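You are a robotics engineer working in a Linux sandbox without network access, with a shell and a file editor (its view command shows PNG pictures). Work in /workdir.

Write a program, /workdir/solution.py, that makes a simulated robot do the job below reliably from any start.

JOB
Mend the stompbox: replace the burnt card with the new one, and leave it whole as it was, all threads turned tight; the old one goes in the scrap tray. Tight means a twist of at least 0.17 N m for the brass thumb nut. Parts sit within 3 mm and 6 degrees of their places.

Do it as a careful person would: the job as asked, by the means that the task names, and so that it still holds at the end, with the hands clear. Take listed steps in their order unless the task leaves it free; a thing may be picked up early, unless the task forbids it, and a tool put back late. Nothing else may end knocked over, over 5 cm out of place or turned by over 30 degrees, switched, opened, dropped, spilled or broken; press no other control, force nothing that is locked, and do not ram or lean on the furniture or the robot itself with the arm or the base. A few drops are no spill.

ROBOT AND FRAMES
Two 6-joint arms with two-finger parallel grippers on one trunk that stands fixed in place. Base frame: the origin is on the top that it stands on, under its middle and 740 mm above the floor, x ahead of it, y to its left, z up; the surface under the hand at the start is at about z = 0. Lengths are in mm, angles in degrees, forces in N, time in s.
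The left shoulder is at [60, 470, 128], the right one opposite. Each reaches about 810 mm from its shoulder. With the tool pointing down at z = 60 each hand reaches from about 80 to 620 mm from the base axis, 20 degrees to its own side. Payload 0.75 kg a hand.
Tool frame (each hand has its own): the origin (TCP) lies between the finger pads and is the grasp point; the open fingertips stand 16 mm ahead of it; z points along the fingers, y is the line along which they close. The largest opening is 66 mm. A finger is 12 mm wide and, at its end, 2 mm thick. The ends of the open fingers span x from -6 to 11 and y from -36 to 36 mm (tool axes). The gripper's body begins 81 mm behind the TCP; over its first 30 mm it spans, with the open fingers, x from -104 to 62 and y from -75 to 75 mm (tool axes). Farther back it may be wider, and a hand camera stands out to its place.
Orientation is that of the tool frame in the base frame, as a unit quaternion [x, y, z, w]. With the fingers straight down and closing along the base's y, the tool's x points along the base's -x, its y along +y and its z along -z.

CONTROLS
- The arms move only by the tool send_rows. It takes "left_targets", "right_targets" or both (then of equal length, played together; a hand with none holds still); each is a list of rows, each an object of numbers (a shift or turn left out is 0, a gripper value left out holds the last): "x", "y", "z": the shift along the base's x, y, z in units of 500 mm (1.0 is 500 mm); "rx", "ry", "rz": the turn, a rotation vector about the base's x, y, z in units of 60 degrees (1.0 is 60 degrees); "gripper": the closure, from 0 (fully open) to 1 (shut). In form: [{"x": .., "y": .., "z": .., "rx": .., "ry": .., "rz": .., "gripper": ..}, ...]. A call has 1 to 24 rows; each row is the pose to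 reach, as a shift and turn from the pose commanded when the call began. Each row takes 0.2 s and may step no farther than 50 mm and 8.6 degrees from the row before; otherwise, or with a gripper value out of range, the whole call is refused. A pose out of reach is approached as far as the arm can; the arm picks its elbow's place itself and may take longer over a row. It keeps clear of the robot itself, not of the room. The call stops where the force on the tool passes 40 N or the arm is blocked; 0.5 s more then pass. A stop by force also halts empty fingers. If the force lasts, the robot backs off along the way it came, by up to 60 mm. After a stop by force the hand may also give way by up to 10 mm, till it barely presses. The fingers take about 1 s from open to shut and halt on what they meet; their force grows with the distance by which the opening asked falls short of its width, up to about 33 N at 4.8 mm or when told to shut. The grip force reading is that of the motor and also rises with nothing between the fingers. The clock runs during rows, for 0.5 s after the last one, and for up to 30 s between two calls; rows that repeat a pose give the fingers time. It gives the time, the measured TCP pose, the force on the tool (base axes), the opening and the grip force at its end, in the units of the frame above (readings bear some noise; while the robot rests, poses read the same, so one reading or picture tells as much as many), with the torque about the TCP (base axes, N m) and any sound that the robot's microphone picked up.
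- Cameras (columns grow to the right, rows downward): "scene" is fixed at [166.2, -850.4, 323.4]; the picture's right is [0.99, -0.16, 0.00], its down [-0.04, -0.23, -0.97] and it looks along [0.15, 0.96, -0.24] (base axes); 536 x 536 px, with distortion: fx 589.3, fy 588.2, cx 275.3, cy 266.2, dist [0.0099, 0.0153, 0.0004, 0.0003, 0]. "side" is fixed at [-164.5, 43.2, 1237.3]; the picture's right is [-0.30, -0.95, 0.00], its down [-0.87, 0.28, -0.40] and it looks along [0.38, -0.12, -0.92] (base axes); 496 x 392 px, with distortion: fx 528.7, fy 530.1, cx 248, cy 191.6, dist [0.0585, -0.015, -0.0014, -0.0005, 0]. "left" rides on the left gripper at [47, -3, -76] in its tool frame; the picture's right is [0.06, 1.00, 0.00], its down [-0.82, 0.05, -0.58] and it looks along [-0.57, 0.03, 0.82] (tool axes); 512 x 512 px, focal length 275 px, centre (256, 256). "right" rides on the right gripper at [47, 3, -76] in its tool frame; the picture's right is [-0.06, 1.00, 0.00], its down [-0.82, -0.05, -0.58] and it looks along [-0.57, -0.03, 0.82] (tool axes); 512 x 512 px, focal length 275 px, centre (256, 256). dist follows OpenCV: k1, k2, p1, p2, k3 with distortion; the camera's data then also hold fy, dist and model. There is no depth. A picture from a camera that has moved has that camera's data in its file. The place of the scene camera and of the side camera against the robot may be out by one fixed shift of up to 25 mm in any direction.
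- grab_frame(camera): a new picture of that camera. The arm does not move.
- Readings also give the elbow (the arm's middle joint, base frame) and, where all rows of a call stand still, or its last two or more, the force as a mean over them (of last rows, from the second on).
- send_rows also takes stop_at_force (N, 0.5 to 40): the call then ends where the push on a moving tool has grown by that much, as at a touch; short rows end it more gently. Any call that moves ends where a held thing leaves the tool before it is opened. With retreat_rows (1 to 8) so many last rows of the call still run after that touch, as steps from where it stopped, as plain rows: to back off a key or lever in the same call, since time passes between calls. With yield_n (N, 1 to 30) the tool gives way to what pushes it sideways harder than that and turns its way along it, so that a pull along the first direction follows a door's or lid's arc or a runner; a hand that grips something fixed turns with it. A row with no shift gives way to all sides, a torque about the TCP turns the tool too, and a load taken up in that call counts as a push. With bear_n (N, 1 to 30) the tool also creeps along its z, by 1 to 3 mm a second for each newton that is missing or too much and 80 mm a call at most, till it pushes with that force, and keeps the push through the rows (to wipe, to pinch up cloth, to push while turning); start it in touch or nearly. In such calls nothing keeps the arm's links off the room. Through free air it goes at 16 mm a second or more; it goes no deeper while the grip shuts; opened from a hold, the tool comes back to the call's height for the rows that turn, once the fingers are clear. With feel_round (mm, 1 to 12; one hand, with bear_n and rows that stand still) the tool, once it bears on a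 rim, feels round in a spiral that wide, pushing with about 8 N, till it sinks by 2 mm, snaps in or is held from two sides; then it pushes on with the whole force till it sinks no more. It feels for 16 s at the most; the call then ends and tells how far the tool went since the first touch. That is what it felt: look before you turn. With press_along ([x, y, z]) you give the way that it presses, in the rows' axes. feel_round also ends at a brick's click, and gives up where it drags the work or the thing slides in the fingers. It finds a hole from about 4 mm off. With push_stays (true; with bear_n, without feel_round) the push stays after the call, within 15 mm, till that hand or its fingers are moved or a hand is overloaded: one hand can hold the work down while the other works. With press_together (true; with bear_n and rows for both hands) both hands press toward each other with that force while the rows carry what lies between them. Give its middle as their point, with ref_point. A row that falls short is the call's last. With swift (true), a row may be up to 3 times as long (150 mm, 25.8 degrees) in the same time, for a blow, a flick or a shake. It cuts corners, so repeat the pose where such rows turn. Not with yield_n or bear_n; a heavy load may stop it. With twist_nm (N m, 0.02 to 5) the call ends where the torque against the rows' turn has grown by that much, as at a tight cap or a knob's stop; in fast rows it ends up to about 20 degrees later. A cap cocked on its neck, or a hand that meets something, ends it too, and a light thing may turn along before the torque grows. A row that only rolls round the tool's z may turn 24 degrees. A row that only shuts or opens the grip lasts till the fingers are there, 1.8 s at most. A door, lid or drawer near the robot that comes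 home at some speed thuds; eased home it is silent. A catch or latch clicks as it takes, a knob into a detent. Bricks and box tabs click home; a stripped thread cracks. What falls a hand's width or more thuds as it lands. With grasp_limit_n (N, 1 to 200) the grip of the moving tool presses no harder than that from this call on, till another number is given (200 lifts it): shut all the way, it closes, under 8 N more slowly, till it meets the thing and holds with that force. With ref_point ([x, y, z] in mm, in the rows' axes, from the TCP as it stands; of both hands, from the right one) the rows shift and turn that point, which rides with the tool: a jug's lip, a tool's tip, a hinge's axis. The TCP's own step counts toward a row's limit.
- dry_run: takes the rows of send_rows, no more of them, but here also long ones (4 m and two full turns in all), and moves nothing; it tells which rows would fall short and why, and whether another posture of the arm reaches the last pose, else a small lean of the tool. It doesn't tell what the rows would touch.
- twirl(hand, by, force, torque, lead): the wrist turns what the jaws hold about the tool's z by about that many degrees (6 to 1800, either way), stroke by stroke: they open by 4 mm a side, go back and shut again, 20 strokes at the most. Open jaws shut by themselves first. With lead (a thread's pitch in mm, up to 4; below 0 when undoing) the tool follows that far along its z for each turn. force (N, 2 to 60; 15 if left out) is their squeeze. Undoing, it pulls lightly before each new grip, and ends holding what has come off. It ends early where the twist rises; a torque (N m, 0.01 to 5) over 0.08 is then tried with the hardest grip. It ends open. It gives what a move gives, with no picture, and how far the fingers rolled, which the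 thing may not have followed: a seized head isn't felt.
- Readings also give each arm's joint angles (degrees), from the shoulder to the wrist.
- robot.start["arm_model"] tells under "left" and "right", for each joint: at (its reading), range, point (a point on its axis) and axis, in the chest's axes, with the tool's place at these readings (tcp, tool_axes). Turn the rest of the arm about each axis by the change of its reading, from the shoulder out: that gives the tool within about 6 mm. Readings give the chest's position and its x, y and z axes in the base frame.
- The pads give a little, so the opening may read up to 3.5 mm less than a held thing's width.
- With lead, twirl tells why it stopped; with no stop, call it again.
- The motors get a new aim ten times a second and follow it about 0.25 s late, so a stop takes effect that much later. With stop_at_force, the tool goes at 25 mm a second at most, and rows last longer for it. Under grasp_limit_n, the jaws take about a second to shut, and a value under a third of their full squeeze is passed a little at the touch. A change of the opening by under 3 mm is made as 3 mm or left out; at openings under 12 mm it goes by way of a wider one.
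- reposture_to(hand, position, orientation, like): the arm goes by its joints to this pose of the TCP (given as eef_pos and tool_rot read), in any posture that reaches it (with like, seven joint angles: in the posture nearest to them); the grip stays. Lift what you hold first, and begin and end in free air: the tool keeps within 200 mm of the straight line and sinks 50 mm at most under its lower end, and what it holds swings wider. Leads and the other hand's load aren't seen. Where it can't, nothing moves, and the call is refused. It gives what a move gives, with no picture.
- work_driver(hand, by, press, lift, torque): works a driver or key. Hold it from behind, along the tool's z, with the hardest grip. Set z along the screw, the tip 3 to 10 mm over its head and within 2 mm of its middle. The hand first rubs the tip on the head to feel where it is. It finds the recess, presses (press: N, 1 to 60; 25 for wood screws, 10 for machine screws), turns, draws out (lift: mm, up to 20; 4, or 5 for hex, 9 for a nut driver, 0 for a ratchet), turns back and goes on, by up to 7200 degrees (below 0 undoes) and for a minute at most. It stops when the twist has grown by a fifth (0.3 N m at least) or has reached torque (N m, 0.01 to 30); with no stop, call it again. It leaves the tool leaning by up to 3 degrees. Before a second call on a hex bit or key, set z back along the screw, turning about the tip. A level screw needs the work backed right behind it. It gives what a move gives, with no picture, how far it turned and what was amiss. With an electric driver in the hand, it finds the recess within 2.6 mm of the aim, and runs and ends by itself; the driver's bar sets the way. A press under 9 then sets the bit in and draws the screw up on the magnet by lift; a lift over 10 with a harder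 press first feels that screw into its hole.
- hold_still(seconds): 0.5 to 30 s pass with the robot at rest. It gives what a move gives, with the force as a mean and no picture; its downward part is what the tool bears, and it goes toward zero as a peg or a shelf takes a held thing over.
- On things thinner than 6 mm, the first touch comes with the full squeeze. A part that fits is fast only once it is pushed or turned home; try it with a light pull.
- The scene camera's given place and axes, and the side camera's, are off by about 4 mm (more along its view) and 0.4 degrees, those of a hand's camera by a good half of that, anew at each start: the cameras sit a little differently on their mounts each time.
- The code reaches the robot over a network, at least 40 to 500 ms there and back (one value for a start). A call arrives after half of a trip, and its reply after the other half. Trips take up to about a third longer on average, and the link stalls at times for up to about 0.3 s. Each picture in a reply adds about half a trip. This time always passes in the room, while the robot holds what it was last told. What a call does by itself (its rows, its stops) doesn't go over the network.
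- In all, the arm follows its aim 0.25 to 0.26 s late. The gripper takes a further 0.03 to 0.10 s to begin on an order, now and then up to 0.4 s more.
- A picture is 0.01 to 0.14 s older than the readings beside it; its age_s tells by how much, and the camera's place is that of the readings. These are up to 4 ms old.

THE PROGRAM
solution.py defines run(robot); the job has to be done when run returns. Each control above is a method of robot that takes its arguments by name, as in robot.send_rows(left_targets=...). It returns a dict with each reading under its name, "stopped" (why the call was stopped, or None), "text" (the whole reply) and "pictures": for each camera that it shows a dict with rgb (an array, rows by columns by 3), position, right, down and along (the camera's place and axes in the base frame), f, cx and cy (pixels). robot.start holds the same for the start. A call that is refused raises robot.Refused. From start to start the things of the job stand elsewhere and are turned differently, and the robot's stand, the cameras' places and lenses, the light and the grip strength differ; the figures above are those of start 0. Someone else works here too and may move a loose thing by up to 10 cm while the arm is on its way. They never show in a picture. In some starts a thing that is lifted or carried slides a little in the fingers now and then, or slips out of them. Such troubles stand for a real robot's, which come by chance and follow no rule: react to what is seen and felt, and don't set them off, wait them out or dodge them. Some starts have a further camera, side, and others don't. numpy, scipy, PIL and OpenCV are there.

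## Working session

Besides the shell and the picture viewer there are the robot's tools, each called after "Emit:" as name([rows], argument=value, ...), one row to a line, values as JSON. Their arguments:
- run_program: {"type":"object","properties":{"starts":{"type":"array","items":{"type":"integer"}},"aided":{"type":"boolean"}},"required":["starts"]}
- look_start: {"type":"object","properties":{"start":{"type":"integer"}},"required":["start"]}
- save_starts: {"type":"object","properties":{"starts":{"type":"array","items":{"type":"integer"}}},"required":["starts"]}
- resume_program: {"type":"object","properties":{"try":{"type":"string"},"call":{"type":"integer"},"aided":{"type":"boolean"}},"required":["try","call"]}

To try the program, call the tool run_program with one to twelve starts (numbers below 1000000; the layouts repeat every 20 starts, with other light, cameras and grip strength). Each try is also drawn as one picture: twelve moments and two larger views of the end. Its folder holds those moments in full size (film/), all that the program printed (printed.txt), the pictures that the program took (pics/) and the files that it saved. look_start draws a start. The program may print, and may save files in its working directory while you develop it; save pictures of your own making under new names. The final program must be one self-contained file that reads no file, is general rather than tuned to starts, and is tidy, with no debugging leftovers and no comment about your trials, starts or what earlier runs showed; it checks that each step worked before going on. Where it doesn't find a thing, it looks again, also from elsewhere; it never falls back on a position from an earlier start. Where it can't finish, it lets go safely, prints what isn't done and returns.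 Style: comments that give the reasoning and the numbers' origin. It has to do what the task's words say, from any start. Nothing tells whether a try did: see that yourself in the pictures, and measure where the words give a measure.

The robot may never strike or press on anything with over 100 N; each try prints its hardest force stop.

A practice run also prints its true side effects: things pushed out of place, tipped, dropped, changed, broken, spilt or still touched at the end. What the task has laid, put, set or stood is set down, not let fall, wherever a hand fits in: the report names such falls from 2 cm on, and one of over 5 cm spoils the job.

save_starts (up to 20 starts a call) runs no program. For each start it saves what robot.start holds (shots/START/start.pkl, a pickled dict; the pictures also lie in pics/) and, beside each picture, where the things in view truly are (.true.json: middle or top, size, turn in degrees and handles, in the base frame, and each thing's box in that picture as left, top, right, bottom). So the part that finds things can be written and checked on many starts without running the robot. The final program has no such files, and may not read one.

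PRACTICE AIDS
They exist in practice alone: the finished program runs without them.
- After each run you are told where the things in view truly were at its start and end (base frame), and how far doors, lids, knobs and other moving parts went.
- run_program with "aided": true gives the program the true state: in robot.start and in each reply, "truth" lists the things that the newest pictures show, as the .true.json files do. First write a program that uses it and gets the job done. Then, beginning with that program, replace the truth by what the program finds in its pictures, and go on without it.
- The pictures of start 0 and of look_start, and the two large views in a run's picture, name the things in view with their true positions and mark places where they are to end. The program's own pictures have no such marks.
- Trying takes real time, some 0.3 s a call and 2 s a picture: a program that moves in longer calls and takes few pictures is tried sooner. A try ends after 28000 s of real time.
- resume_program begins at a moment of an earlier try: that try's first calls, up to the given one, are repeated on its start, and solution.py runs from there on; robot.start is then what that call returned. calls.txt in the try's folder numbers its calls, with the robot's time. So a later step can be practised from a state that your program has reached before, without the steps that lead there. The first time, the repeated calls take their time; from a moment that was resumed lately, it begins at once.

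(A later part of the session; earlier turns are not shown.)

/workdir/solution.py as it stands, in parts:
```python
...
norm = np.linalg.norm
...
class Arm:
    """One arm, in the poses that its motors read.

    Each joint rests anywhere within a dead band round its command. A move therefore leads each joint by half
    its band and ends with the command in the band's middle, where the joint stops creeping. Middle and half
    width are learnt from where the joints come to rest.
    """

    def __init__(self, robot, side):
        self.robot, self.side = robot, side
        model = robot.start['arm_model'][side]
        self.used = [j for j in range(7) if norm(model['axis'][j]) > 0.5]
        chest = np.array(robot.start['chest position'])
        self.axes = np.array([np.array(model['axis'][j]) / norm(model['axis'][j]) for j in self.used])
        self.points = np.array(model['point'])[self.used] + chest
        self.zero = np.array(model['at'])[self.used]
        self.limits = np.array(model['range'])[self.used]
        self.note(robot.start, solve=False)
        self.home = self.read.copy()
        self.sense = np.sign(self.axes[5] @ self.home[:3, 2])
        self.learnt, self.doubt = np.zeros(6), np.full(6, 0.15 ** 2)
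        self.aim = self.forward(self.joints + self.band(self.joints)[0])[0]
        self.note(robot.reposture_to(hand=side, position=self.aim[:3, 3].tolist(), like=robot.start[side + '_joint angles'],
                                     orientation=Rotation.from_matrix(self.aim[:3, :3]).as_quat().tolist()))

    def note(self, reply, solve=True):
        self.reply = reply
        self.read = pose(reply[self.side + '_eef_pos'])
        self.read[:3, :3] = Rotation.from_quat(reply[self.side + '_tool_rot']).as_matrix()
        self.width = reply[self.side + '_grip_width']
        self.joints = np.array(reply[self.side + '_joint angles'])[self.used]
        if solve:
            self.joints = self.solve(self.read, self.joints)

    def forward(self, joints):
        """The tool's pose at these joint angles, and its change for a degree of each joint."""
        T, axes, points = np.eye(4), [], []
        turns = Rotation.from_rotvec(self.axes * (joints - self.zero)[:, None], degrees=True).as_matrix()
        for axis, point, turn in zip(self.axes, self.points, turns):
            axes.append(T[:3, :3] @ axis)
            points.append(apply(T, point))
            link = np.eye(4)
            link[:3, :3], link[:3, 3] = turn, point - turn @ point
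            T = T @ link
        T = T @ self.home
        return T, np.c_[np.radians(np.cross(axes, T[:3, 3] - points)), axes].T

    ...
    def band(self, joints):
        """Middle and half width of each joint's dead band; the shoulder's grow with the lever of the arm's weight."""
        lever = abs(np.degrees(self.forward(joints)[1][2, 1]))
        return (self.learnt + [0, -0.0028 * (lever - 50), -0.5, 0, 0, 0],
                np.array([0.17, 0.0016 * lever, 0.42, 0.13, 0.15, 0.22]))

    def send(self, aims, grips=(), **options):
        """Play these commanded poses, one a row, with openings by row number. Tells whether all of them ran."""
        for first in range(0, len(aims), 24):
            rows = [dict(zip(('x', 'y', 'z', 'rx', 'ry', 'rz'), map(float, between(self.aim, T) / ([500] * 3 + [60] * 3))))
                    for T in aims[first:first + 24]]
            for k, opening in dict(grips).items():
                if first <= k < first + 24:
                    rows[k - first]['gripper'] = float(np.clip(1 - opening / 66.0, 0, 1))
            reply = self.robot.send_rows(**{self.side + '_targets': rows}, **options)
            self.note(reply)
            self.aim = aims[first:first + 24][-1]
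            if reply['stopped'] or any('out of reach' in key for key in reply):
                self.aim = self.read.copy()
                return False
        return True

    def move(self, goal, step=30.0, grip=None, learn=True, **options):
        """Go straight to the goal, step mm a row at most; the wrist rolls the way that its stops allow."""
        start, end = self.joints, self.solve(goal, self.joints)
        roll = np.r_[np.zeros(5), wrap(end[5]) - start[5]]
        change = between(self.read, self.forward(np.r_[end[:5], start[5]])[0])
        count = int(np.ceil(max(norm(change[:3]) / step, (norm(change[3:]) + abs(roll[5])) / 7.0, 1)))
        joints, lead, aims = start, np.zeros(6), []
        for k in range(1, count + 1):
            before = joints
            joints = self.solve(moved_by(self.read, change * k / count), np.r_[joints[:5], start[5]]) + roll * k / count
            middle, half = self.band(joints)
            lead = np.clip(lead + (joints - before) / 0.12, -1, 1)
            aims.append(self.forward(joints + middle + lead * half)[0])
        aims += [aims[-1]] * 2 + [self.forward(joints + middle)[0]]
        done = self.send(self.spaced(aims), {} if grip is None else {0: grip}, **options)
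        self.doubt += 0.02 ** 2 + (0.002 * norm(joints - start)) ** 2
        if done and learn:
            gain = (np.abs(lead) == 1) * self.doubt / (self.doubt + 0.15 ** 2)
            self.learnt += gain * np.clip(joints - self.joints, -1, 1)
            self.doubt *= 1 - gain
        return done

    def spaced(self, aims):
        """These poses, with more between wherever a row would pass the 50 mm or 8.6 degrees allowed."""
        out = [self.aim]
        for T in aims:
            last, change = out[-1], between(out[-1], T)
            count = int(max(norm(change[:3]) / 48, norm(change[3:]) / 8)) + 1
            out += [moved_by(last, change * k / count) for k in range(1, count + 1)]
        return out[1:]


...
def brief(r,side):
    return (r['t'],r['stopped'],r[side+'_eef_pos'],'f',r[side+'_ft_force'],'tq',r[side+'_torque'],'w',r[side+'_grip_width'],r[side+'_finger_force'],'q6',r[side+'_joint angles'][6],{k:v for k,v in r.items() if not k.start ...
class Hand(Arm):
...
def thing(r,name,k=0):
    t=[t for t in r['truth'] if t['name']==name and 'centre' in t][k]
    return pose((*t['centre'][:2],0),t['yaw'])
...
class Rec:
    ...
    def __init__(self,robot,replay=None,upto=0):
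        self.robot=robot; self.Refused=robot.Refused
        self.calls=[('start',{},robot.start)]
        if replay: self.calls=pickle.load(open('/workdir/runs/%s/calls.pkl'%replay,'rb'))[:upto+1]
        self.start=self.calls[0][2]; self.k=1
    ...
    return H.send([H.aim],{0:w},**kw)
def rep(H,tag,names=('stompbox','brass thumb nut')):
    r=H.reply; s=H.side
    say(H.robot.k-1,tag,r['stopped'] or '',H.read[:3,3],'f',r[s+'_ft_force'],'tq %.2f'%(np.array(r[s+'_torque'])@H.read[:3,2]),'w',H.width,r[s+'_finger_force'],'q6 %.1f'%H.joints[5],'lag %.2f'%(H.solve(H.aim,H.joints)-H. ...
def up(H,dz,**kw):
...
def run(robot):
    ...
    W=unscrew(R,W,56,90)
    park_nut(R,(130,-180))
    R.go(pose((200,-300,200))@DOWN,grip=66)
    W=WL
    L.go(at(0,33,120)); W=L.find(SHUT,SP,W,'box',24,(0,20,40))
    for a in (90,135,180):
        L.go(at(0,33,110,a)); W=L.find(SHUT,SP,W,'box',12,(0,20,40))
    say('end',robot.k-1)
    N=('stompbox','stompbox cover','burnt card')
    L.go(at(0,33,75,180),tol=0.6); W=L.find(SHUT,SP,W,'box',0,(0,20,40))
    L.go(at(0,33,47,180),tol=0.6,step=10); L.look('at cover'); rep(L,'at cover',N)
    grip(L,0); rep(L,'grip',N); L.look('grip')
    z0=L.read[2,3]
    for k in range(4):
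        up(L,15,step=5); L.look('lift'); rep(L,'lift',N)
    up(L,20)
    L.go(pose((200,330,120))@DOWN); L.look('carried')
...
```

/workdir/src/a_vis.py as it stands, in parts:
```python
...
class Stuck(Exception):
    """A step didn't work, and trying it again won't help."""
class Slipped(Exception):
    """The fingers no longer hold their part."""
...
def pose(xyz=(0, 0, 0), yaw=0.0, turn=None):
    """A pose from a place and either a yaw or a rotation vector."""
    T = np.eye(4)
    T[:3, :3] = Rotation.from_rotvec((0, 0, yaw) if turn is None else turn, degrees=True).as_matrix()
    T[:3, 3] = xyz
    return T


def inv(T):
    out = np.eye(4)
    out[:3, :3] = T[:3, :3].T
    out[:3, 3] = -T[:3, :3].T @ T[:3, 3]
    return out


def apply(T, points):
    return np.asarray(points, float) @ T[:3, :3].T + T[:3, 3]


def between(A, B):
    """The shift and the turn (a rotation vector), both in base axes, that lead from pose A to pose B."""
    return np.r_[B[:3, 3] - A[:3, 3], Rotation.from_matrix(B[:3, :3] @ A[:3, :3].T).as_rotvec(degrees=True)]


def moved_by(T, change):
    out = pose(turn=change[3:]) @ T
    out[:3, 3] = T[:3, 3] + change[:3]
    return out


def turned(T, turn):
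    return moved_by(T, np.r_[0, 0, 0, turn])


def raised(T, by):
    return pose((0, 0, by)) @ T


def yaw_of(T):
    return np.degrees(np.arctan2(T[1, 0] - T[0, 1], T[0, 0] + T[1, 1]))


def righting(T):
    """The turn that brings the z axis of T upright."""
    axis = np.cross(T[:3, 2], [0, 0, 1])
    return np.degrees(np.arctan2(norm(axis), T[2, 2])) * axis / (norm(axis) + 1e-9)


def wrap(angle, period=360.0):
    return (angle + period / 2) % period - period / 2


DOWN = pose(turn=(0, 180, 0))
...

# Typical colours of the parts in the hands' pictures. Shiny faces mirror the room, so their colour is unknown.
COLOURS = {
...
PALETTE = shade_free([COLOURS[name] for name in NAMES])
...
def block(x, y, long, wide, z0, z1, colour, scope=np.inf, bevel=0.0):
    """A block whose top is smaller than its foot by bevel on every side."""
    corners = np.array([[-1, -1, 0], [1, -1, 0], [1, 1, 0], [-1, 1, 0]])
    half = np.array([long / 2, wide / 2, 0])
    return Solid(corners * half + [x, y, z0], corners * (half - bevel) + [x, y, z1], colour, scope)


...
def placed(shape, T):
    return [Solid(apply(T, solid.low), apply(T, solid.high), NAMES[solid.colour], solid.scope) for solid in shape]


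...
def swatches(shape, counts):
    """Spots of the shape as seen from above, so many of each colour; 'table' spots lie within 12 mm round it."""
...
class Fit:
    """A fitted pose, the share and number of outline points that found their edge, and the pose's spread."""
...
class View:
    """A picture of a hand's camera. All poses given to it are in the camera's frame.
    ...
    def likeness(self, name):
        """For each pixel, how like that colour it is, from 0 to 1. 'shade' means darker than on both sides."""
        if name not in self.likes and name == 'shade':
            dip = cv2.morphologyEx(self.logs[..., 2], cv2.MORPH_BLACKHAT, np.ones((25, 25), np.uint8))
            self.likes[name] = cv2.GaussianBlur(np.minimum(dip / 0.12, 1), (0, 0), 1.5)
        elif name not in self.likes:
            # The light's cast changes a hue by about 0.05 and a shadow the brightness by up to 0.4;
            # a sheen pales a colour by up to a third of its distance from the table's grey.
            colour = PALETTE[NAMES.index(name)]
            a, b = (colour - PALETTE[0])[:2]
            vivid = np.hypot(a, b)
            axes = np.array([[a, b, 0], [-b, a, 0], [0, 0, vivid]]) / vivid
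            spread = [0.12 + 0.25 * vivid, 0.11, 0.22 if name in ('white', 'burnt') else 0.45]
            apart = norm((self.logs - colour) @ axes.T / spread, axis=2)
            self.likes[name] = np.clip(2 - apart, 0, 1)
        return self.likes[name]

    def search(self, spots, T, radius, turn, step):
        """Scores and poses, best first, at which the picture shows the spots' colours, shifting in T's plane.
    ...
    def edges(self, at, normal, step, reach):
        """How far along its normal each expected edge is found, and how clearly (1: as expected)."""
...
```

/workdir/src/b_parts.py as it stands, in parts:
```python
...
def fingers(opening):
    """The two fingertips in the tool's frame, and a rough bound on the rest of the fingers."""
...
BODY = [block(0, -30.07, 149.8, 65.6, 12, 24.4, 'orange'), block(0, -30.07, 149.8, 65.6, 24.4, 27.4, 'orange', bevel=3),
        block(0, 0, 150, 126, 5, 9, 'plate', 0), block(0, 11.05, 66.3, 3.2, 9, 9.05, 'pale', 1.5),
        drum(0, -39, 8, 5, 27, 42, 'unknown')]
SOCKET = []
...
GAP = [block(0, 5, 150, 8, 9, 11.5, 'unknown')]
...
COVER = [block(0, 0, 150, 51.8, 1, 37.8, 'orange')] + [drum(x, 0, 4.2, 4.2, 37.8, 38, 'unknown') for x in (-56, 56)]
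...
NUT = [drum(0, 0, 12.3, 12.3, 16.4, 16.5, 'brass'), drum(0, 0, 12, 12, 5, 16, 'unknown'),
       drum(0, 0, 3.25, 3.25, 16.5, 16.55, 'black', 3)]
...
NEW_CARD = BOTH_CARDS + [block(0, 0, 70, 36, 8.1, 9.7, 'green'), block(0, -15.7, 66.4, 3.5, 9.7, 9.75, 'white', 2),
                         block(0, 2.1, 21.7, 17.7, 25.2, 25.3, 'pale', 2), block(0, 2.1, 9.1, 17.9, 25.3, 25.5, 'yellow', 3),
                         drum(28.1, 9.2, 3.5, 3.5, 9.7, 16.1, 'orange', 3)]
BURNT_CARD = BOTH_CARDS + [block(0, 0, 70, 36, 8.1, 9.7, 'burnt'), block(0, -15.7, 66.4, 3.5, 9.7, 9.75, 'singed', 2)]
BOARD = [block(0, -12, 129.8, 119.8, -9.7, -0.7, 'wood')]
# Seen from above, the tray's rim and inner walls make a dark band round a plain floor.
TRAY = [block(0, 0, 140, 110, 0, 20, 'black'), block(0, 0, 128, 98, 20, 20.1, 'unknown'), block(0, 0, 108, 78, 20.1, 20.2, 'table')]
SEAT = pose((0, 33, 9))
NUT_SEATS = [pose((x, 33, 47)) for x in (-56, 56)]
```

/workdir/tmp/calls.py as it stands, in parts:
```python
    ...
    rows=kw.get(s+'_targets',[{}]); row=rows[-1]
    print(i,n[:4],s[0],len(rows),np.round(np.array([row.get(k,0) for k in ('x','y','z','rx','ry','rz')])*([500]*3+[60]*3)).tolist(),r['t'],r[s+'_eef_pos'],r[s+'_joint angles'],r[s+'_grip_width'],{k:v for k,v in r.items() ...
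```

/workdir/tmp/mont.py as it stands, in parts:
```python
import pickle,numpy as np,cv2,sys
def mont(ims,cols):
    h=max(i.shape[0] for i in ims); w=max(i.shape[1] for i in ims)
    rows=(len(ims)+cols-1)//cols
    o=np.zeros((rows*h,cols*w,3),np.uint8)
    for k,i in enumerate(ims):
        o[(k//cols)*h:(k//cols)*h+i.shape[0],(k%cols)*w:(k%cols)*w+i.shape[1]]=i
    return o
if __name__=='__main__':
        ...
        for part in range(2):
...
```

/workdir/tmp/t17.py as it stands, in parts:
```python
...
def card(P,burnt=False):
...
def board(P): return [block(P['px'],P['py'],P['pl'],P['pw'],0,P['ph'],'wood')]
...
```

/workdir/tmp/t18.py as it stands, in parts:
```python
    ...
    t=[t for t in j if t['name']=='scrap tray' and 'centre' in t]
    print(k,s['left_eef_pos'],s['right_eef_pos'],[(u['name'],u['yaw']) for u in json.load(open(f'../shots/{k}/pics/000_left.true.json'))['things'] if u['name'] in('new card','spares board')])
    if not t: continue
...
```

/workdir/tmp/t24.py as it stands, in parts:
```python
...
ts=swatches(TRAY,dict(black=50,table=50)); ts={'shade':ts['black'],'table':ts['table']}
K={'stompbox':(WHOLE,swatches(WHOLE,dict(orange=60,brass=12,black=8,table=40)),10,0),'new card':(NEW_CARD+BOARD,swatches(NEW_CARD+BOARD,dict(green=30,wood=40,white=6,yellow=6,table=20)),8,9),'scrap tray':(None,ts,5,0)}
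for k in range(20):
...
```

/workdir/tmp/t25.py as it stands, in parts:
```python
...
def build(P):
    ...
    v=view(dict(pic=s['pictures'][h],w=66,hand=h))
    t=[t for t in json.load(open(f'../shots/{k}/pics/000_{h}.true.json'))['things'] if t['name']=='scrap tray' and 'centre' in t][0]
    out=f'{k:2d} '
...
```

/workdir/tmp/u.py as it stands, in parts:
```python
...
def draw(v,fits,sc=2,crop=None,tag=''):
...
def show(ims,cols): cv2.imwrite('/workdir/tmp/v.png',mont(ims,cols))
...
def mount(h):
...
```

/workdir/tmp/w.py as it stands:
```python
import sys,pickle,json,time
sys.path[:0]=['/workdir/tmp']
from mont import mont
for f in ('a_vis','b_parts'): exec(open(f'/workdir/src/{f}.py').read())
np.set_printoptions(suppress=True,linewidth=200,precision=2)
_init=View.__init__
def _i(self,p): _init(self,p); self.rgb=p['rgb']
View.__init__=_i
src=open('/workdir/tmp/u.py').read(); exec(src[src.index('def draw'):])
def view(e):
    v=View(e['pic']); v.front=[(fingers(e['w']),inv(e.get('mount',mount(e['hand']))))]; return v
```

View /workdir/tmp/v.png

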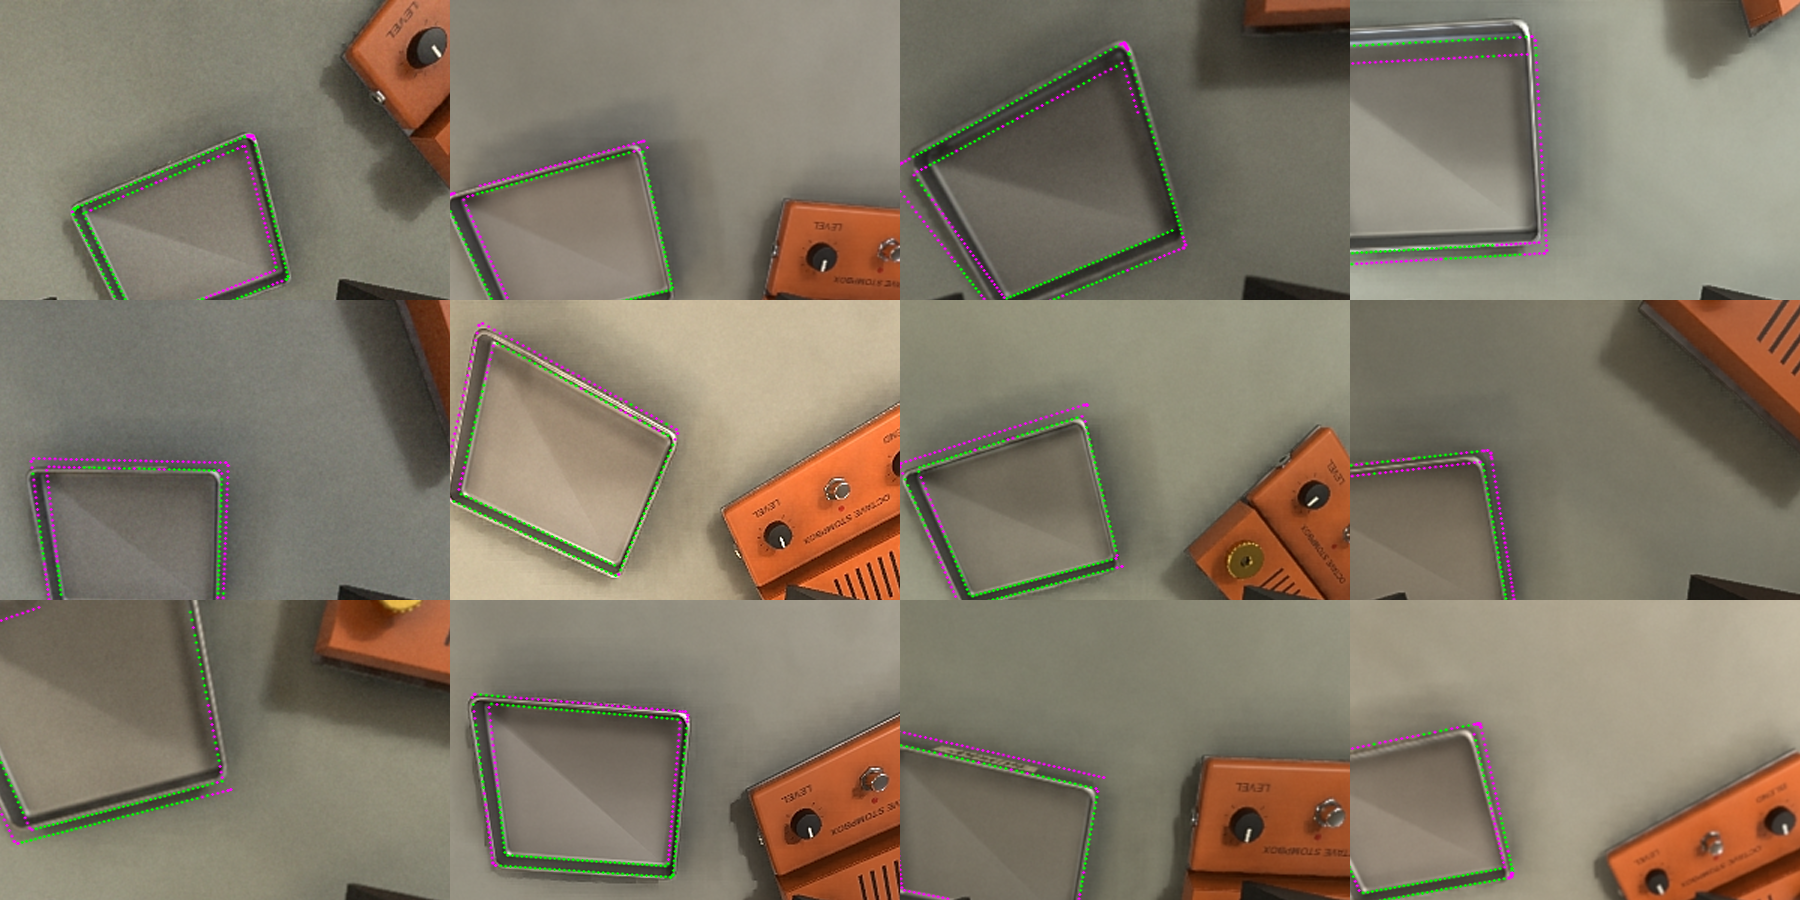

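```bash
cd /workdir; python - <<'E'
s=open('src/a_vis.py').read()
s=s.replace("""            self.likes[name] = cv2.GaussianBlur(np.minimum(dip / 0.12, 1), (0, 0), 1.5)
""","""            grey = norm((self.logs - PALETTE[0])[..., :2], axis=2) < 0.22
            self.likes[name] = cv2.GaussianBlur(np.minimum(dip / 0.12, 1) * grey, (0, 0), 1.5)
""").replace("'shade' means darker than on both sides.","'shade' is a grey darker than on both sides.")
open('src/a_vis.py','w').write(s)
s=open('src/b_parts.py').read()
a=s.index("# Seen from above, the tray's"); b=s.index("SEAT = ")
s=s[:a]+'''# From above, the tray's rim and inner walls show as a dark band round a plain floor.
TRAY = [block(0, y, 140, 6, 4, 25, 'shade') for y in (-52, 52)] + [block(x, 0, 6, 110, 4, 25, 'shade') for x in (-67, 67)]

'''+s[b:]+'''

class Thing:
    """A part, and its pose as a hand last saw it.

    period is the turn after which it looks the same (0 if round), least the share of its outline that has to be found.
    """

    def __init__(self, name, shape, colours, period=360, least=0.62):
        self.name, self.colours, self.period, self.least = name, colours, period, least
        self.pose, self.shape = None, None
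        self.reshape(shape)

    def reshape(self, shape):
        self.shape, self.spots = shape, {name: spots for name, spots in swatches(shape, self.colours).items() if len(spots)}
        corners = np.vstack([solid.starts for solid in shape])
        self.low, self.high = corners.min(axis=0), corners.max(axis=0)
        self.pivot = np.r_[(self.low + self.high)[:2] / 2, 0.3 * self.low[2] + 0.7 * self.high[2]]
        self.size = norm((self.high - self.low)[:2]) / 2

    def gaps(self, points):
        """How far these points lie outside the part's footprint."""
        local = apply(inv(self.pose), points)[..., :2]
        beyond = np.maximum(self.low[:2] - local, local - self.high[:2])
        return np.where(beyond.max(axis=-1) > 0, norm(np.maximum(beyond, 0), axis=-1), beyond.max(axis=-1))

    def fit(self, view, T, reaches, slack=(8, 8, 8, 4, 4, 6), others=()):
        # A round top says little about its tilt and nothing about its turn.
        slack = slack if self.period else (*slack[:3], 0.7, 0.7, 0.01)
        return view.fit(self.shape, T, slack, reaches, self.pivot, others)

    def believes(self, fit):
        return fit.share >= self.least and fit.count >= 35 and fit.spread[:2].max() < 1.2

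    def find(self, view, T, radius):
        """The fit of the part within radius of T, or None. The nearest and cheapest guesses come first."""
        step = max(1.5, self.size / 30)

        def refined(T):
            return [self.fit(view, near, (12, 8, 5, 3, 2))
                    for _, near in view.search(self.spots, T, 8 * step, 12 * bool(self.period), step)[:1]]

        fits = [self.fit(view, T, (6, 4, 2))]
        if fits[0].share < 0.85 or not self.believes(fits[0]):
            fits += refined(T)
        if not any(map(self.believes, fits)):
            wide = self.period / 2 if radius > 50 else 15 * bool(self.period)
            for _, place in view.search(self.spots, T, radius, wide, max(4.0, 3 * step)):
                fits += [fit for yaw in range(0, self.period or 1, 90) for fit in refined(place @ pose(yaw=yaw))]
        return max(filter(self.believes, fits), key=lambda fit: fit.share * fit.count, default=None)


class Tray(Thing):
    """Its shiny rim shows no steady edge, so the search's score decides: 0.15 to 0.3 on it, under 0.1 elsewhere."""

    def find(self, view, T, radius):
        for _, place in view.search(self.spots, T, radius, 90, 5)[:1]:
            for score, near in view.search(self.spots, place, 8, 5, 2)[:1]:
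                say('tray score %.2f' % score)  #D
                if score > 0.13:
                    return Fit(near)
        return None
'''
open('src/b_parts.py','w').write(s)
E
cat > src/c_arm.py <<'E'


# ---------------------------------------------------------------- moving an arm

# How stiff each joint is (N m/rad), from how far it gives under a known push.
STIFFNESS = np.array([43, 265, 227, 10, 117, 10])


class Arm:
    """One arm, in the poses that its motors read.

    Each joint rests anywhere within a dead band round its command. A move therefore leads each joint by half
    its band and ends with the command in the band's middle, where the joint stops creeping. The middle is
    learnt from where the joints come to rest.
    """

    def __init__(self, robot, side):
        self.robot, self.side = robot, side
        model = robot.start['arm_model'][side]
        self.used = [j for j in range(7) if norm(model['axis'][j]) > 0.5]
        self.axes = np.array([np.array(model['axis'][j]) / norm(model['axis'][j]) for j in self.used])
        self.points = np.array(model['point'])[self.used] + robot.start['chest position']
        self.zero = np.array(model['at'])[self.used]
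        self.home = self.pose_in(robot.start)
        self.note(robot.start)
        self.sense = np.sign(self.axes[5] @ self.home[:3, 2])
        self.shoulder, self.wrist = self.points[1], apply(inv(self.home), self.points[4])
        self.span = norm(self.points[2] - self.points[1]) + norm(self.points[4] - self.points[2])
        self.learnt, self.doubt = np.zeros(6), np.full(6, 0.15 ** 2)
        # Rows count from the last command, which the start doesn't tell; this call sets it.
        self.aim = self.forward(self.joints + self.band(self.joints)[0])[0]
        self.note(robot.reposture_to(hand=side, position=self.aim[:3, 3].tolist(), like=robot.start[side + '_joint angles'],
                                     orientation=Rotation.from_matrix(self.aim[:3, :3]).as_quat().tolist()))

    def pose_in(self, reply):
        return pose(reply[self.side + '_eef_pos'], turn=Rotation.from_quat(reply[self.side + '_tool_rot']).as_rotvec(degrees=True))

    def note(self, reply):
        self.reply, self.read, self.width = reply, self.pose_in(reply), reply[self.side + '_grip_width']
        self.joints = self.solve(self.read, np.array(reply[self.side + '_joint angles'])[self.used])

    def forward(self, joints):
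        """The tool's pose at these joint angles, and its change for a degree of each joint."""
        T, axes, points = np.eye(4), [], []
        turns = Rotation.from_rotvec(self.axes * (joints - self.zero)[:, None], degrees=True).as_matrix()
        for axis, point, turn in zip(self.axes, self.points, turns):
            axes.append(T[:3, :3] @ axis)
            points.append(apply(T, point))
            link = np.eye(4)
            link[:3, :3], link[:3, 3] = turn, point - turn @ point
            T = T @ link
        T = T @ self.home
        return T, np.c_[np.radians(np.cross(axes, T[:3, 3] - points)), axes].T

    def solve(self, T, joints):
        joints = joints.copy()
        for _ in range(40):
            now, J = self.forward(joints)
            step = np.linalg.solve(J.T @ J + 1e-3 * np.eye(6), J.T @ between(now, T))
            joints += step / max(1, np.abs(step).max() / 15)
            if np.abs(step).max() < 0.003:
                break
        return joints

    def spare(self, T):
        """How much farther the arm could stretch its wrist at this pose."""
        return self.span - norm(apply(T, self.wrist) - self.shoulder)

    def roll_at(self, T):
        """About where the last joint stands at this pose, with the tool pointing down."""
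        def against_arm(T):
            out = T[:2, 3] - self.shoulder[:2]
            return np.degrees(np.arctan2(out[1], out[0]) - np.arctan2(T[1, 1], T[0, 1]))
        return wrap(self.zero[5] + self.sense * (against_arm(T) - against_arm(self.home)))

    def band(self, joints):
        """Middle and half width of each joint's dead band; the shoulder's grow with the lever of the arm's weight."""
        lever = abs(np.degrees(self.forward(joints)[1][2, 1]))
        return (self.learnt + [0, -0.0028 * (lever - 50), -0.5, 0, 0, 0],
                np.array([0.17, 0.0016 * lever, 0.42, 0.13, 0.15, 0.22]))

    def give(self, joints, force):
        """How far each joint gives under an upward force on the tool."""
        return np.degrees(np.degrees(self.forward(joints)[1][2]) / 1000 * force / STIFFNESS)

    def send(self, aims, grips=(), **options):
        """Play these commanded poses, one a row, with openings by row number. Tells whether all of them ran."""
        for first in range(0, len(aims), 24):
            rows = [dict(zip(('x', 'y', 'z', 'rx', 'ry', 'rz'), map(float, between(self.aim, T) / ([500] * 3 + [60] * 3))))
                    for T in aims[first:first + 24]]
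            for k, opening in dict(grips).items():
                if first <= k < first + 24:
                    rows[k - first]['gripper'] = float(np.clip(1 - opening / 66.0, 0, 1))
            reply = self.robot.send_rows(**{self.side + '_targets': rows}, **options)
            self.note(reply)
            self.aim = aims[first:first + 24][-1]
            if reply['stopped'] or any('out of reach' in key for key in reply):
                say('SHORT', reply['text'][:300], {k: v for k, v in reply.items() if 'reach' in k})  #D
                self.aim = self.read.copy()
                return False
        return True

    def spaced(self, aims):
        """These poses, with more between wherever a row would pass the 50 mm or 8.6 degrees allowed."""
        out = [self.aim]
        for T in aims:
            last, change = out[-1], between(out[-1], T)
            count = int(max(norm(change[:3]) / 48, norm(change[3:]) / 8)) + 1
            out += [moved_by(last, change * k / count) for k in range(1, count + 1)]
        return out[1:]

    def move(self, goal, step=30.0, opening=None, learn=True):
        """Go straight to the goal, step mm a row at most; the wrist rolls the way that its stops allow."""
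        start, end = self.joints, self.solve(goal, self.joints)
        roll = np.r_[np.zeros(5), wrap(end[5]) - start[5]]
        change = between(self.read, self.forward(np.r_[end[:5], start[5]])[0])
        count = int(np.ceil(max(norm(change[:3]) / step, (norm(change[3:]) + abs(roll[5])) / 7.0, 1)))
        joints, lead, aims = start, np.zeros(6), []
        for k in range(1, count + 1):
            before = joints
            joints = self.solve(moved_by(self.read, change * k / count), np.r_[joints[:5], start[5]]) + roll * k / count
            middle, half = self.band(joints)
            lead = np.clip(lead + (joints - before) / 0.12, -1, 1)
            aims.append(self.forward(joints + middle + lead * half)[0])
        aims += [aims[-1]] * 2 + [self.forward(joints + middle)[0]]
        done = self.send(self.spaced(aims), {} if opening is None else {0: opening})
        self.doubt += 0.02 ** 2 + (0.002 * norm(joints - start)) ** 2
        if done and learn:
            gain = (np.abs(lead) == 1) * self.doubt / (self.doubt + 0.15 ** 2)
            self.learnt += gain * np.clip(joints - self.joints, -1, 1)
            self.doubt *= 1 - gain
        return done

    def bear(self, goals, force):
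        """Go through these poses with the joints wound up for a downward push of so many newtons.

        Just aiming lower would also push sideways, as the joints differ in stiffness.
        """
        aims, joints = [], self.joints
        for goal in goals:
            joints = self.solve(goal, joints)
            aims.append(self.forward(joints + self.band(joints)[0] - self.give(joints, force))[0])
        change = between(self.aim, aims[0])
        return self.send(self.spaced([moved_by(self.aim, change * k / 3) for k in (1, 2)] + aims + aims[-1:]))

    def set_opening(self, opening):
        self.send([self.aim], {0: opening})

    def roll(self, by, opening=None, **options):
        """Turn about the tool's own axis, 22 degrees a row, after setting the opening."""
        count = int(np.ceil(abs(by) / 22)) or 1
        aims = [self.aim @ pose(yaw=by * k / count) for k in (*range(count + 1), count)]
        return self.send(aims, {} if opening is None else {0: opening}, **options)
E
cat > src/d_hand.py <<'E'


# ---------------------------------------------------------------- a hand that sees

class Hand(Arm):
    """An arm with its camera. Poses here are the read ones, righted by the lean that level things show."""

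    def __init__(self, robot, side):
        super().__init__(robot, side)
        self.outward = np.sign(self.shoulder[1])
        # The fingers show in every picture, which tells where the camera truly sits against them.
        view = View(robot.start['pictures'][side])
        self.given = inv(self.home) @ view.read
        fit = view.fit(fingers(self.width), inv(self.given), (3, 3, 3, 0.3, 0.3, 0.3), (20, 14, 8, 4, 2), self.given[:3, 3])
        self.mount = inv(fit.T) if fit.share > 0.5 else self.given
        say(side, 'mount', self.mount[:3, 3] - self.given[:3, 3], fit.share)  #D
        self.lean = np.zeros(3)
        self.part, self.grip, self.grip_width = None, np.eye(4), 0.0

    def swing(self, T):
        """The turn of the arm's plane; the lean comes from the joints, so it turns with that."""
        out = T[:2, 3] - self.shoulder[:2]
        return pose(yaw=np.degrees(np.arctan2(out[1], out[0])))[:3, :3]

    def tool(self):
        return turned(self.read, self.swing(self.read) @ self.lean)

    def reading(self, T):
        return turned(T, -self.swing(T) @ self.lean)

    def reachable(self, T, margin=8.0):
        """The pose, tipped outward about the held part (or the TCP) as far as it takes to reach it."""
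        about, axis = (T @ self.grip)[:3, 3], -self.swing(T)[:, 1]
        for _ in range(80):
            if self.spare(self.reading(T)) >= margin:
                break
            T = pose(about, turn=0.5 * axis) @ pose(-about) @ T
        return T

    def go(self, T, within=None, **options):
        """Move there, again if need be till the readings are within so many mm."""
        T = self.reachable(T)
        for _ in range(4):
            if not self.move(self.reading(T), **options):
                raise Stuck(f'the {self.side} arm was stopped on its way')
            self.check_grip()
            miss = between(self.tool(), T)
            if within is None or max(norm(miss[:2]), abs(miss[2]) / 2, norm(miss[3:]) / 1.5) < within:
                return
            options.pop('opening', None)

    def travel(self, T, opening=None):
        """Go there by way of a height that clears everything: the nuts, at 64 mm, stand highest."""
        def lifted(T):
            lowest = T[2, 3] - 16 if self.part is None else (T @ self.grip)[2, 3]
            return raised(T, max(0, 82 - lowest))

        if norm(between(self.tool(), T)[[0, 1, 5]]) > 12:
            if between(self.tool(), lifted(self.tool()))[2] > 5:
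                self.go(lifted(self.tool()))
            self.go(lifted(T), opening=opening)
        if abs(between(self.tool(), T)[2]) > 8 or opening is not None and abs(self.width - opening) > 3:
            self.go(T, opening=opening, step=20)

    def check_grip(self):
        if self.part is not None and self.width < self.grip_width - 5:
            part, self.part, self.grip = self.part, None, np.eye(4)
            raise Slipped(part.name)

    def look(self, behind=None):
        """A new picture. A held part is fitted anew, as it may have slid; behind is the thing that it hides."""
        picture = self.robot.grab_frame(camera=self.side)['pictures'][self.side]
        view = View(picture)
        self.read = view.read @ inv(self.given)
        self.joints = self.solve(self.read, self.joints)
        view.front = [(fingers(self.width), inv(self.mount))]
        keep(self, picture)  #D
        if self.part is not None:
            others = [] if behind is None else [(behind.shape, inv(self.tool() @ self.mount) @ behind.pose)]
            T = inv(self.mount) @ self.grip
            fit = self.part.fit(view, T, (4, 3, 2), (1.5, 1.5, 1.5, 2, 2, 2), others)
            if fit.share < 0.75:
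                tries = [self.part.fit(view, T @ pose((x, 0, z)), (12, 8, 5, 3, 2), (5, 5, 5, 6, 10, 6), others)
                         for x in (-4, 0, 4) for z in (-4, 0)]
                fit = max([fit, *tries], key=lambda other: other.share + 0.1 * (other is fit))
            drawn(self.part, fit, T, self.mount)  #D
            if fit.share > 0.45:
                self.grip = self.mount @ fit.T
            view.front.append((self.part.shape, inv(self.mount) @ self.grip))
        return view

    def sight(self, thing, radius=30, view=None, level=True):
        """Look for the thing within radius of where it was, and tell whether it is there."""
        view = view or self.look(thing)
        fit = thing.find(view, inv(self.tool() @ self.mount) @ thing.pose, radius)
        if fit is None:
            say('NOT FOUND', thing.name, radius)  #D
            return False
        T = self.tool() @ self.mount @ fit.T
        if level:
            if norm(righting(T)) > 10 or abs(T[2, 3] - thing.pose[2, 3]) > 25:
                say('IMPLAUSIBLE', thing.name, T[:3, 3], righting(T))  #D
                return False
            if thing.period:
                self.lean += self.swing(self.read).T @ righting(T) / (1 + np.sum(fit.spread[3:5] ** 2))
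            T = self.tool() @ self.mount @ fit.T @ pose(thing.pivot)
            T = turned(T, righting(T)) @ pose(-thing.pivot)
        drawn(thing, fit, inv(self.tool() @ self.mount) @ thing.pose, inv(fit.T), self)  #D
        thing.pose = T
        return True

    def offset(self, thing, goal):
        """How far the held part (or the tool) is from the goal, a pose in the thing's frame."""
        return between(goal, inv(thing.pose) @ self.tool() @ self.grip)

    def align(self, thing, goal, within):
        """Move and look in turn till the held part (or the tool) is within so many mm of the goal."""
        for _ in range(6):
            self.go(thing.pose @ goal @ inv(self.grip), within=0.7 * within, step=10)
            if not self.sight(thing):
                return False
            miss = between(self.tool() @ self.grip, self.reachable(thing.pose @ goal @ inv(self.grip)) @ self.grip)
            say('   align', miss)  #D
            if max(norm(miss[:2]), abs(miss[2]) / 2, norm(miss[3:5]) / 2.5, abs(miss[5]) / 1.5) < within:
                break
        return norm(miss[:2]) < 3 * within

    def hold(self, part, width):
        """Shut on the part and tell whether it is there: the pads give, so the opening reads a little under its width."""
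        self.set_opening(0)
        say('hold', part.name, self.width)  #D
        if not width - 4.5 < self.width < width + 2:
            return False
        self.part, self.grip, self.grip_width = part, inv(self.tool()) @ part.pose, self.width
        return True

    def release(self, opening):
        if self.part is not None:
            self.part.pose = self.tool() @ self.grip
        self.part, self.grip = None, np.eye(4)
        self.set_opening(opening)

    def lower(self, depth):
        """Sink by up to depth, and tell whether something was met: then the arm falls behind by what 2 N bend it."""
        goal = self.read.copy()
        bend = (self.forward(self.joints)[1] @ self.give(self.joints, 2.0))[2]
        step = np.clip(bend, 1.2, 2.0)
        for _ in range(int(np.ceil(depth / step))):
            goal = raised(goal, -step)
            done = self.move(goal, learn=False)
            self.check_grip()
            say('   lower', between(goal, self.read)[:3], 'bend %.1f' % bend, self.reply.get('heard', ''))  #D
            if not done or self.read[2, 3] - goal[2, 3] > 1.2 + bend:
                return True
        return False
E
cat > src/e_job.py <<'E'


# ---------------------------------------------------------------- the job

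# Where the pads' middle lies in the tool's frame, and where it takes each part (the cards by their transformer).
PADS = (4, 0, 9)
ON_CARD, ON_COVER = (0, 2.1, 20), (0, 0, 29)


class Job:
    def __init__(self, robot):
        self.hands = [Hand(robot, side) for side in ('left', 'right')]
        self.box = Thing('stompbox', BODY, dict(orange=70, brass=12, black=12, cream=8, burnt=12, table=45))
        self.cover = Thing('cover', COVER, dict(orange=70, black=12, table=45), period=180)
        self.nuts = [Thing('thumb nut', NUT, dict(brass=30, black=3, table=30), period=0) for _ in NUT_SEATS]
        self.burnt = Thing('burnt card', BURNT_CARD, dict(burnt=50, singed=10, blue=8, table=40), least=0.55)
        self.card = Thing('new card', NEW_CARD + BOARD, dict(green=35, wood=40, white=6, yellow=6, table=20))
        self.board = Thing('spares board', BOARD, dict(wood=60, table=40))
        self.tray = Tray('scrap tray', TRAY, dict(shade=60, table=40), period=180)
        # What sits on the box, and where.
        self.fitted = {self.burnt: SEAT, self.cover: SEAT, **dict(zip(self.nuts, NUT_SEATS))}
        self.rebuild()

    def rebuild(self):
        """Give the box the shape that it has now."""
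        shown = {part: T for part, T in self.fitted.items() if part not in (self.burnt, self.card) or self.cover not in self.fitted}
        inside = GAP if self.cover in shown else [] if self.burnt in shown or self.card in shown else SOCKET
        self.box.reshape(BODY + inside + [solid for part, T in shown.items() for solid in placed(part.shape, T)])

    # ------------------------------------------------------------ finding

    def use(self, hand):
        """Take the other hand out of the way."""
        for other in self.hands:
            rest = pose((200, 330 * other.outward, 200)) @ DOWN
            if other is not hand and norm(between(other.tool(), rest)[:3]) > 20:
                other.travel(rest, opening=66)
        return hand

    def nearest(self, T):
        return min(self.hands, key=lambda hand: norm(T[:2, 3] - hand.shoulder[:2]))

    def survey(self, thing, hands, height=0.0):
        """Search the bench from three places with each hand; each picture spans some 250 by 600 mm."""
        for hand in hands:
            self.use(hand)
            for x, y in ((260, 150), (170, 200), (350, 180)):
                T = pose((x, y * hand.outward, 250)) @ DOWN
                if norm(between(hand.tool(), T)) > 15:
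                    hand.travel(T)
                thing.pose = pose((x + 20, 120 * hand.outward, height))
                if hand.sight(thing, 230):
                    return
        raise Stuck(f'the {thing.name} is nowhere in sight')

    def approach(self, hand, thing, goal, opening=None, hover=30):
        """Bring the held part (or the tool) hover mm over the goal, a pose in the thing's frame.

        The thing may have been moved meanwhile: then look round from higher up, and follow it.
        """
        for _ in range(5):
            above = thing.pose @ raised(goal, hover) @ inv(hand.grip)
            hand.travel(above, opening)
            if hand.sight(thing, 45):
                if norm(hand.offset(thing, goal)[[0, 1, 5]]) < 15:
                    return
                continue
            hand.travel(pose((min(thing.pose[0, 3] - 10, 380), thing.pose[1, 3], 230)) @ DOWN)
            if not hand.sight(thing, 150):
                self.survey(thing, [hand], thing.pose[2, 3])
        raise Stuck(f"the {thing.name} can't be made out from close by")

    def reach_for(self, hand, thing, goal, opening=None, hover=30, within=0.7):
        """Come down on the goal in two stages, looking at each."""
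        for _ in range(3):
            self.approach(hand, thing, goal, opening, hover)
            if hand.align(thing, raised(goal, hover / 2), 1.5 * within) and hand.align(thing, goal, within):
                return
        raise Stuck(f"the hand can't be lined up with the {thing.name}")

    # ------------------------------------------------------------ planning

    def side_grip(self, hand, point, poses):
        """The tool's pose on a part that is gripped across, such that the hand reaches the part at all these poses.

        Tipping the tool about its closing line gains up to 100 mm of reach and leaves the part level.
        """
        def cost(option):
            pitch, tool = option
            wanted = [hand.reading(raised(T @ tool, up)) for T in poses for up in (0, 70)]
            return (abs(pitch) + 2 * max(0, 22 - min(map(hand.spare, wanted)))
                    + max(0.02 * roll + 3 * max(0, roll - 155) for roll in (abs(hand.roll_at(T)) for T in wanted)))

        options = [(pitch, pose(point, turn=(0, pitch, 0)) @ pose(yaw=yaw) @ DOWN @ pose(np.negative(PADS)))
                   for pitch in range(-30, 31, 3) for yaw in (0, 180)]
        say('side grip', hand.side, min(options, key=cost)[0], cost(min(options, key=cost)))  #D
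        return min(options, key=cost)[1]

    def nut_grip(self, hand, seat, height):
        """The tool's pose on a nut of the box, with the camera over the body, which shows the most edges."""
        options = [seat @ pose((0, 0, height), yaw) @ DOWN for yaw in (90, 60, 120)]
        return next(T for T in options if abs(hand.roll_at(self.box.pose @ T)) < 160)

    def obstacles(self, but):
        things = [self.box, self.board, self.tray, self.cover, self.burnt, *self.nuts]
        return [thing for thing in things if thing is not but and thing not in self.fitted and thing.pose is not None]

    def free_place(self, hand, part):
        """A place on the bench, near the box and on this hand's side, with room for the fingers all round."""
        x, y = np.meshgrid(np.linspace(part.low[0], part.high[0], 7), np.linspace(part.low[1], part.high[1], 3))
        outline = np.c_[x.ravel(), y.ravel(), 0 * x.ravel()]
        x, y = np.meshgrid(np.arange(60, 400, 10), hand.outward * np.arange(0, 400, 10))
        places = np.c_[x.ravel(), y.ravel(), 0 * x.ravel()]
        choices = []
        for yaw in yaw_of(self.box.pose) + np.array((0, -45, 45, 90) if part.period else (0,)):
            points = places[:, None] + apply(pose(yaw=yaw), outline)
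            # The leaflet stands beyond x = 420 and the leads lie beyond y = 440; the gripper's body needs 200 mm
            # from the mast, and the arm folds no closer than 200 mm to its shoulder.
            room = np.min([thing.gaps(points) for thing in self.obstacles(part)]
                          + [420 - points[..., 0], 440 - np.abs(points[..., 1])], axis=(0, 2))
            reach = norm(places[:, :2] - hand.shoulder[:2], axis=1)
            room = np.min([room, norm(places, axis=1) - 150, reach - 150, 530 - reach], axis=0)
            worth = np.minimum(room, 60) - 0.05 * norm(places - self.box.pose[:3, 3], axis=1) - 0.05 * abs(yaw - yaw_of(self.box.pose))
            choices.append((worth.max(), room[worth.argmax()], pose(places[worth.argmax()], yaw)))
        _, room, place = max(choices, key=lambda choice: choice[0])
        say('free place', part.name, place[:2, 3], yaw_of(place), room)  #D
        return place

    # ------------------------------------------------------------ taking apart

    def take_from_box(self, hand, part, width):
        part.pose = self.box.pose @ self.fitted[part]
        if not hand.hold(part, width):
            raise Stuck(f"the {part.name} isn't between the fingers")
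        del self.fitted[part]
        self.rebuild()

    def set_down(self, hand, place):
        """Stand the held part at the place. The readings' height is out by up to 10 mm, so feel for the top."""
        part = hand.part
        hand.travel(raised(place, 35) @ inv(hand.grip))
        hand.look()
        hand.go(raised(place, 13) @ inv(hand.grip), within=1.0, step=10)
        if not hand.lower(30):
            raise Stuck(f'the {part.name} met nothing to stand on')
        hand.move(hand.read, learn=False)
        hand.release(min(hand.width + 14, 66))
        hand.go(raised(hand.tool(), 30), step=10)
        part.pose = turned(part.pose, righting(part.pose))
        if not hand.sight(part):
            print(f"The {part.name} wasn't seen standing where it was set down.")

    def undo_nut(self, nut):
        seat = self.fitted[nut]
        hand = self.use(self.nearest(self.box.pose @ seat))
        self.reach_for(hand, self.box, self.nut_grip(hand, seat, 24.5), opening=36)
        # The thread is 6 turns long, and a stroke makes 300 of the wrist's 350 degrees.
        for stroke in range(8):
            hand.roll(150 - hand.sense * hand.joints[5], opening=36)
            hand.roll(-300, opening=0)
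            rep(hand, 'stroke')  #D
        self.take_from_box(hand, nut, 25)
        hand.grip = inv(hand.tool()) @ raised(nut.pose, 6)
        hand.go(raised(hand.tool(), 20), step=5)
        place = self.free_place(hand, nut)
        self.set_down(hand, pose(place[:3, 3]) @ DOWN @ pose(yaw=yaw_of(hand.grip @ pose(turn=(0, 180, 0)))) @ DOWN)

    def lift_cover(self):
        hand = self.use(self.nearest(self.box.pose @ SEAT))
        place = self.free_place(hand, self.cover)
        tool = self.side_grip(hand, ON_COVER, [self.box.pose @ SEAT, place])
        self.reach_for(hand, self.box, SEAT @ tool, opening=66, hover=44)
        self.take_from_box(hand, self.cover, 52)
        hand.go(raised(hand.tool(), 15), step=5)
        hand.sight(self.box)
        hand.go(self.box.pose @ raised(SEAT, 60) @ inv(hand.grip), step=8)
        self.set_down(hand, place)

    def scrap_card(self):
        hand = self.use(self.nearest(self.tray.pose))
        tool = self.side_grip(hand, ON_CARD, [self.box.pose @ SEAT])
        self.reach_for(hand, self.box, SEAT @ tool, opening=32, hover=44)
        self.take_from_box(hand, self.burnt, 17.7)
        # A straight pull would lift the box; rocking the card about its connector frees it at about 20 degrees.
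        start, hinge = hand.tool(), self.box.pose @ pose((0, 33, 12))
        for angle in range(4, 33, 4):
            hand.bear([hand.reading(hinge @ pose(turn=(-angle, 0, 0)) @ inv(hinge) @ start)], -5)
            rep(hand, 'pry %d' % angle)  #D
            if 'heard' in hand.reply:
                break
        hand.go(raised(start, 15), step=5)
        hand.go(raised(start, 45), step=10)
        hand.sight(self.box)
        goals = [pose((0, 0, 4), yaw) for yaw in (0, 180)]
        goal = min(goals, key=lambda T: abs(hand.roll_at(self.tray.pose @ T @ inv(hand.grip))))
        self.approach(hand, self.tray, goal, hover=110)
        self.set_down(hand, self.tray.pose @ goal)

    def run(self):
        left, right = self.hands
        self.survey(self.box, [left, right])
        self.survey(self.card, [left, right], 9)
        self.board.pose = self.card.pose
        self.survey(self.tray, [right, left])
        for nut in self.nuts:
            self.undo_nut(nut)
            mark('nut off')  #D
        self.lift_cover()
        mark('cover off')  #D
        self.scrap_card()
        mark('card scrapped')  #D
        experiment(self)  #D


def run(robot):
    Job(robot).run()
E
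cat > src/z_dev.py <<'E'


import pickle, os, time, traceback
np.set_printoptions(suppress=True,linewidth=220,precision=2)
LOG=[]; OUT=open('log.txt','w'); ROBOT=[None]
def say(*a): print(ROBOT[0].k-1,*a,file=OUT,flush=True)
def mark(t): say('=====',t,'t=%.0f'%ROBOT[0].t())
def keep(hand,picture):
    LOG.append(dict(tag='%d'%(ROBOT[0].k-1),hand=hand.side,pic=picture,w=hand.width,mount=hand.mount,tool=hand.tool(),fits=[],truth=ROBOT[0].calls[ROBOT[0].k-1][2].get('truth')))
def drawn(thing,fit,prior,frame,hand=None):
    LOG[-1]['fits'].append((thing.name,fit.T,fit.share,getattr(fit,'dbg',None),prior))
    if hand is None: say('  #%d held'%(len(LOG)-1),thing.name,'%.2f'%fit.share,fit.count,'moved',between(frame@prior,frame@fit.T),'at',(frame@fit.T)[:3,3],'sd',fit.spread)
    else:
        W=hand.tool()@hand.mount@fit.T; d=between(np.eye(4),inv(prior)@fit.T)
        say('  #%d %s saw'%(len(LOG)-1,hand.side[0]),thing.name,'%.2f'%fit.share,fit.count,'at',W[:3,3],'%.1f'%yaw_of(W),'moved',d[[0,1,2,5]],'lean',hand.lean[:2],'spare %.0f'%hand.spare(hand.read))
def rep(H,tag,names=()):
    r=H.reply; s=H.side
    say(tag,r['stopped'] or '',H.read[:3,3],'f',r[s+'_ft_force'],'tq %.2f'%(np.array(r[s+'_torque'])@H.read[:3,2]),'w',H.width,r[s+'_finger_force'],'q6 %.1f'%H.joints[5],'lag %.2f'%(H.solve(H.aim,H.joints)-H.joints)[5],{k:v for k,v in r.items() if not k.startswith(('left_','right_','chest','left joints','right joints','stops so')) and k not in('t','text','stopped','truth','pictures')} or '',' '.join('%s %d,%d,%d/%d/%d'%(t['name'][:9],*t['centre'],t['yaw'],t['tilt']) for t in r.get('truth',[]) if t['name'] in names and 'centre' in t))
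class Rec:
    def __init__(self,robot,replay=None,upto=0):
        self.robot=robot; self.Refused=robot.Refused
        self.calls=[('start',{},robot.start)]
        if replay: self.calls=pickle.load(open('/workdir/runs/%s/calls.pkl'%replay,'rb'))[:upto+1]
        self.start=self.calls[0][2]; self.k=1
    def t(self): return max(c[2].get('t',0) for c in self.calls[:self.k])
    def __getattr__(self,name):
        def call(**kw):
            if self.k<len(self.calls):
                n,a,r=self.calls[self.k]; self.k+=1
                assert n==name,(self.k-1,n,name)
                return r
            r=getattr(self.robot,name)(**kw)
            self.calls.append((name,kw,r)); self.k+=1
            if 'heard' in r: say('HEARD',r['heard'])
            return r
        return call
_run=run
def run(robot):
    ROBOT[0]=Rec(robot,*REPLAY); t0=time.process_time()
    try: _run(ROBOT[0])
    except Exception: say(traceback.format_exc()); print(traceback.format_exc()[-600:])
    finally:
        mark('end cpu %.0f'%(time.process_time()-t0))
        pickle.dump(LOG,open('log.pkl','wb')); pickle.dump(ROBOT[0].calls,open('calls.pkl','wb'))
E
cat > src/x_exp.py <<'E'


def experiment(job): pass
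E
cat > build.sh <<'E'
#!/bin/bash
# build.sh final | build.sh dev [RUN CALL]
cd /workdir
if [ "$1" = final ]; then cat src/[a-e]_*.py | grep -v '#D$' > solution.py
else cat src/[a-e]_*.py src/x_exp.py src/z_dev.py > solution.py
  if [ -n "$2" ]; then echo "REPLAY=('$2',$3)" >> solution.py; else echo "REPLAY=()" >> solution.py; fi
fi
python -m py_compile solution.py && wc -l solution.py
E
chmod +x build.sh; ./build.sh dev
cat > tmp/vf.py <<'E'
import sys
from w import *
import glob
run=glob.glob('/workdir/runs/'+sys.argv[1]+'*')[0]
log=pickle.load(open(run+'/log.pkl','rb')); idx=eval(sys.argv[2]); cols=int(sys.argv[3]); sc=float(sys.argv[4]) if len(sys.argv)>4 else 1
crop=eval(sys.argv[5]) if len(sys.argv)>5 else None
ims=[]
for i in idx:
    e=log[i]; v=view(e); Fs=[]
    for name,T,share,dbg,prior in e['fits']:
        F=Fit(T)
        if dbg is not None and len(sys.argv)<7: F.dbg=dbg
        Fs.append(F)
    ims.append(draw(v,Fs,sc,crop,f"#{i%len(log)} c{e['tag']} "+' '.join('%.2f'%f[2] for f in e['fits'])))
show(ims,cols)
E
```

```text
1021 solution.py
```

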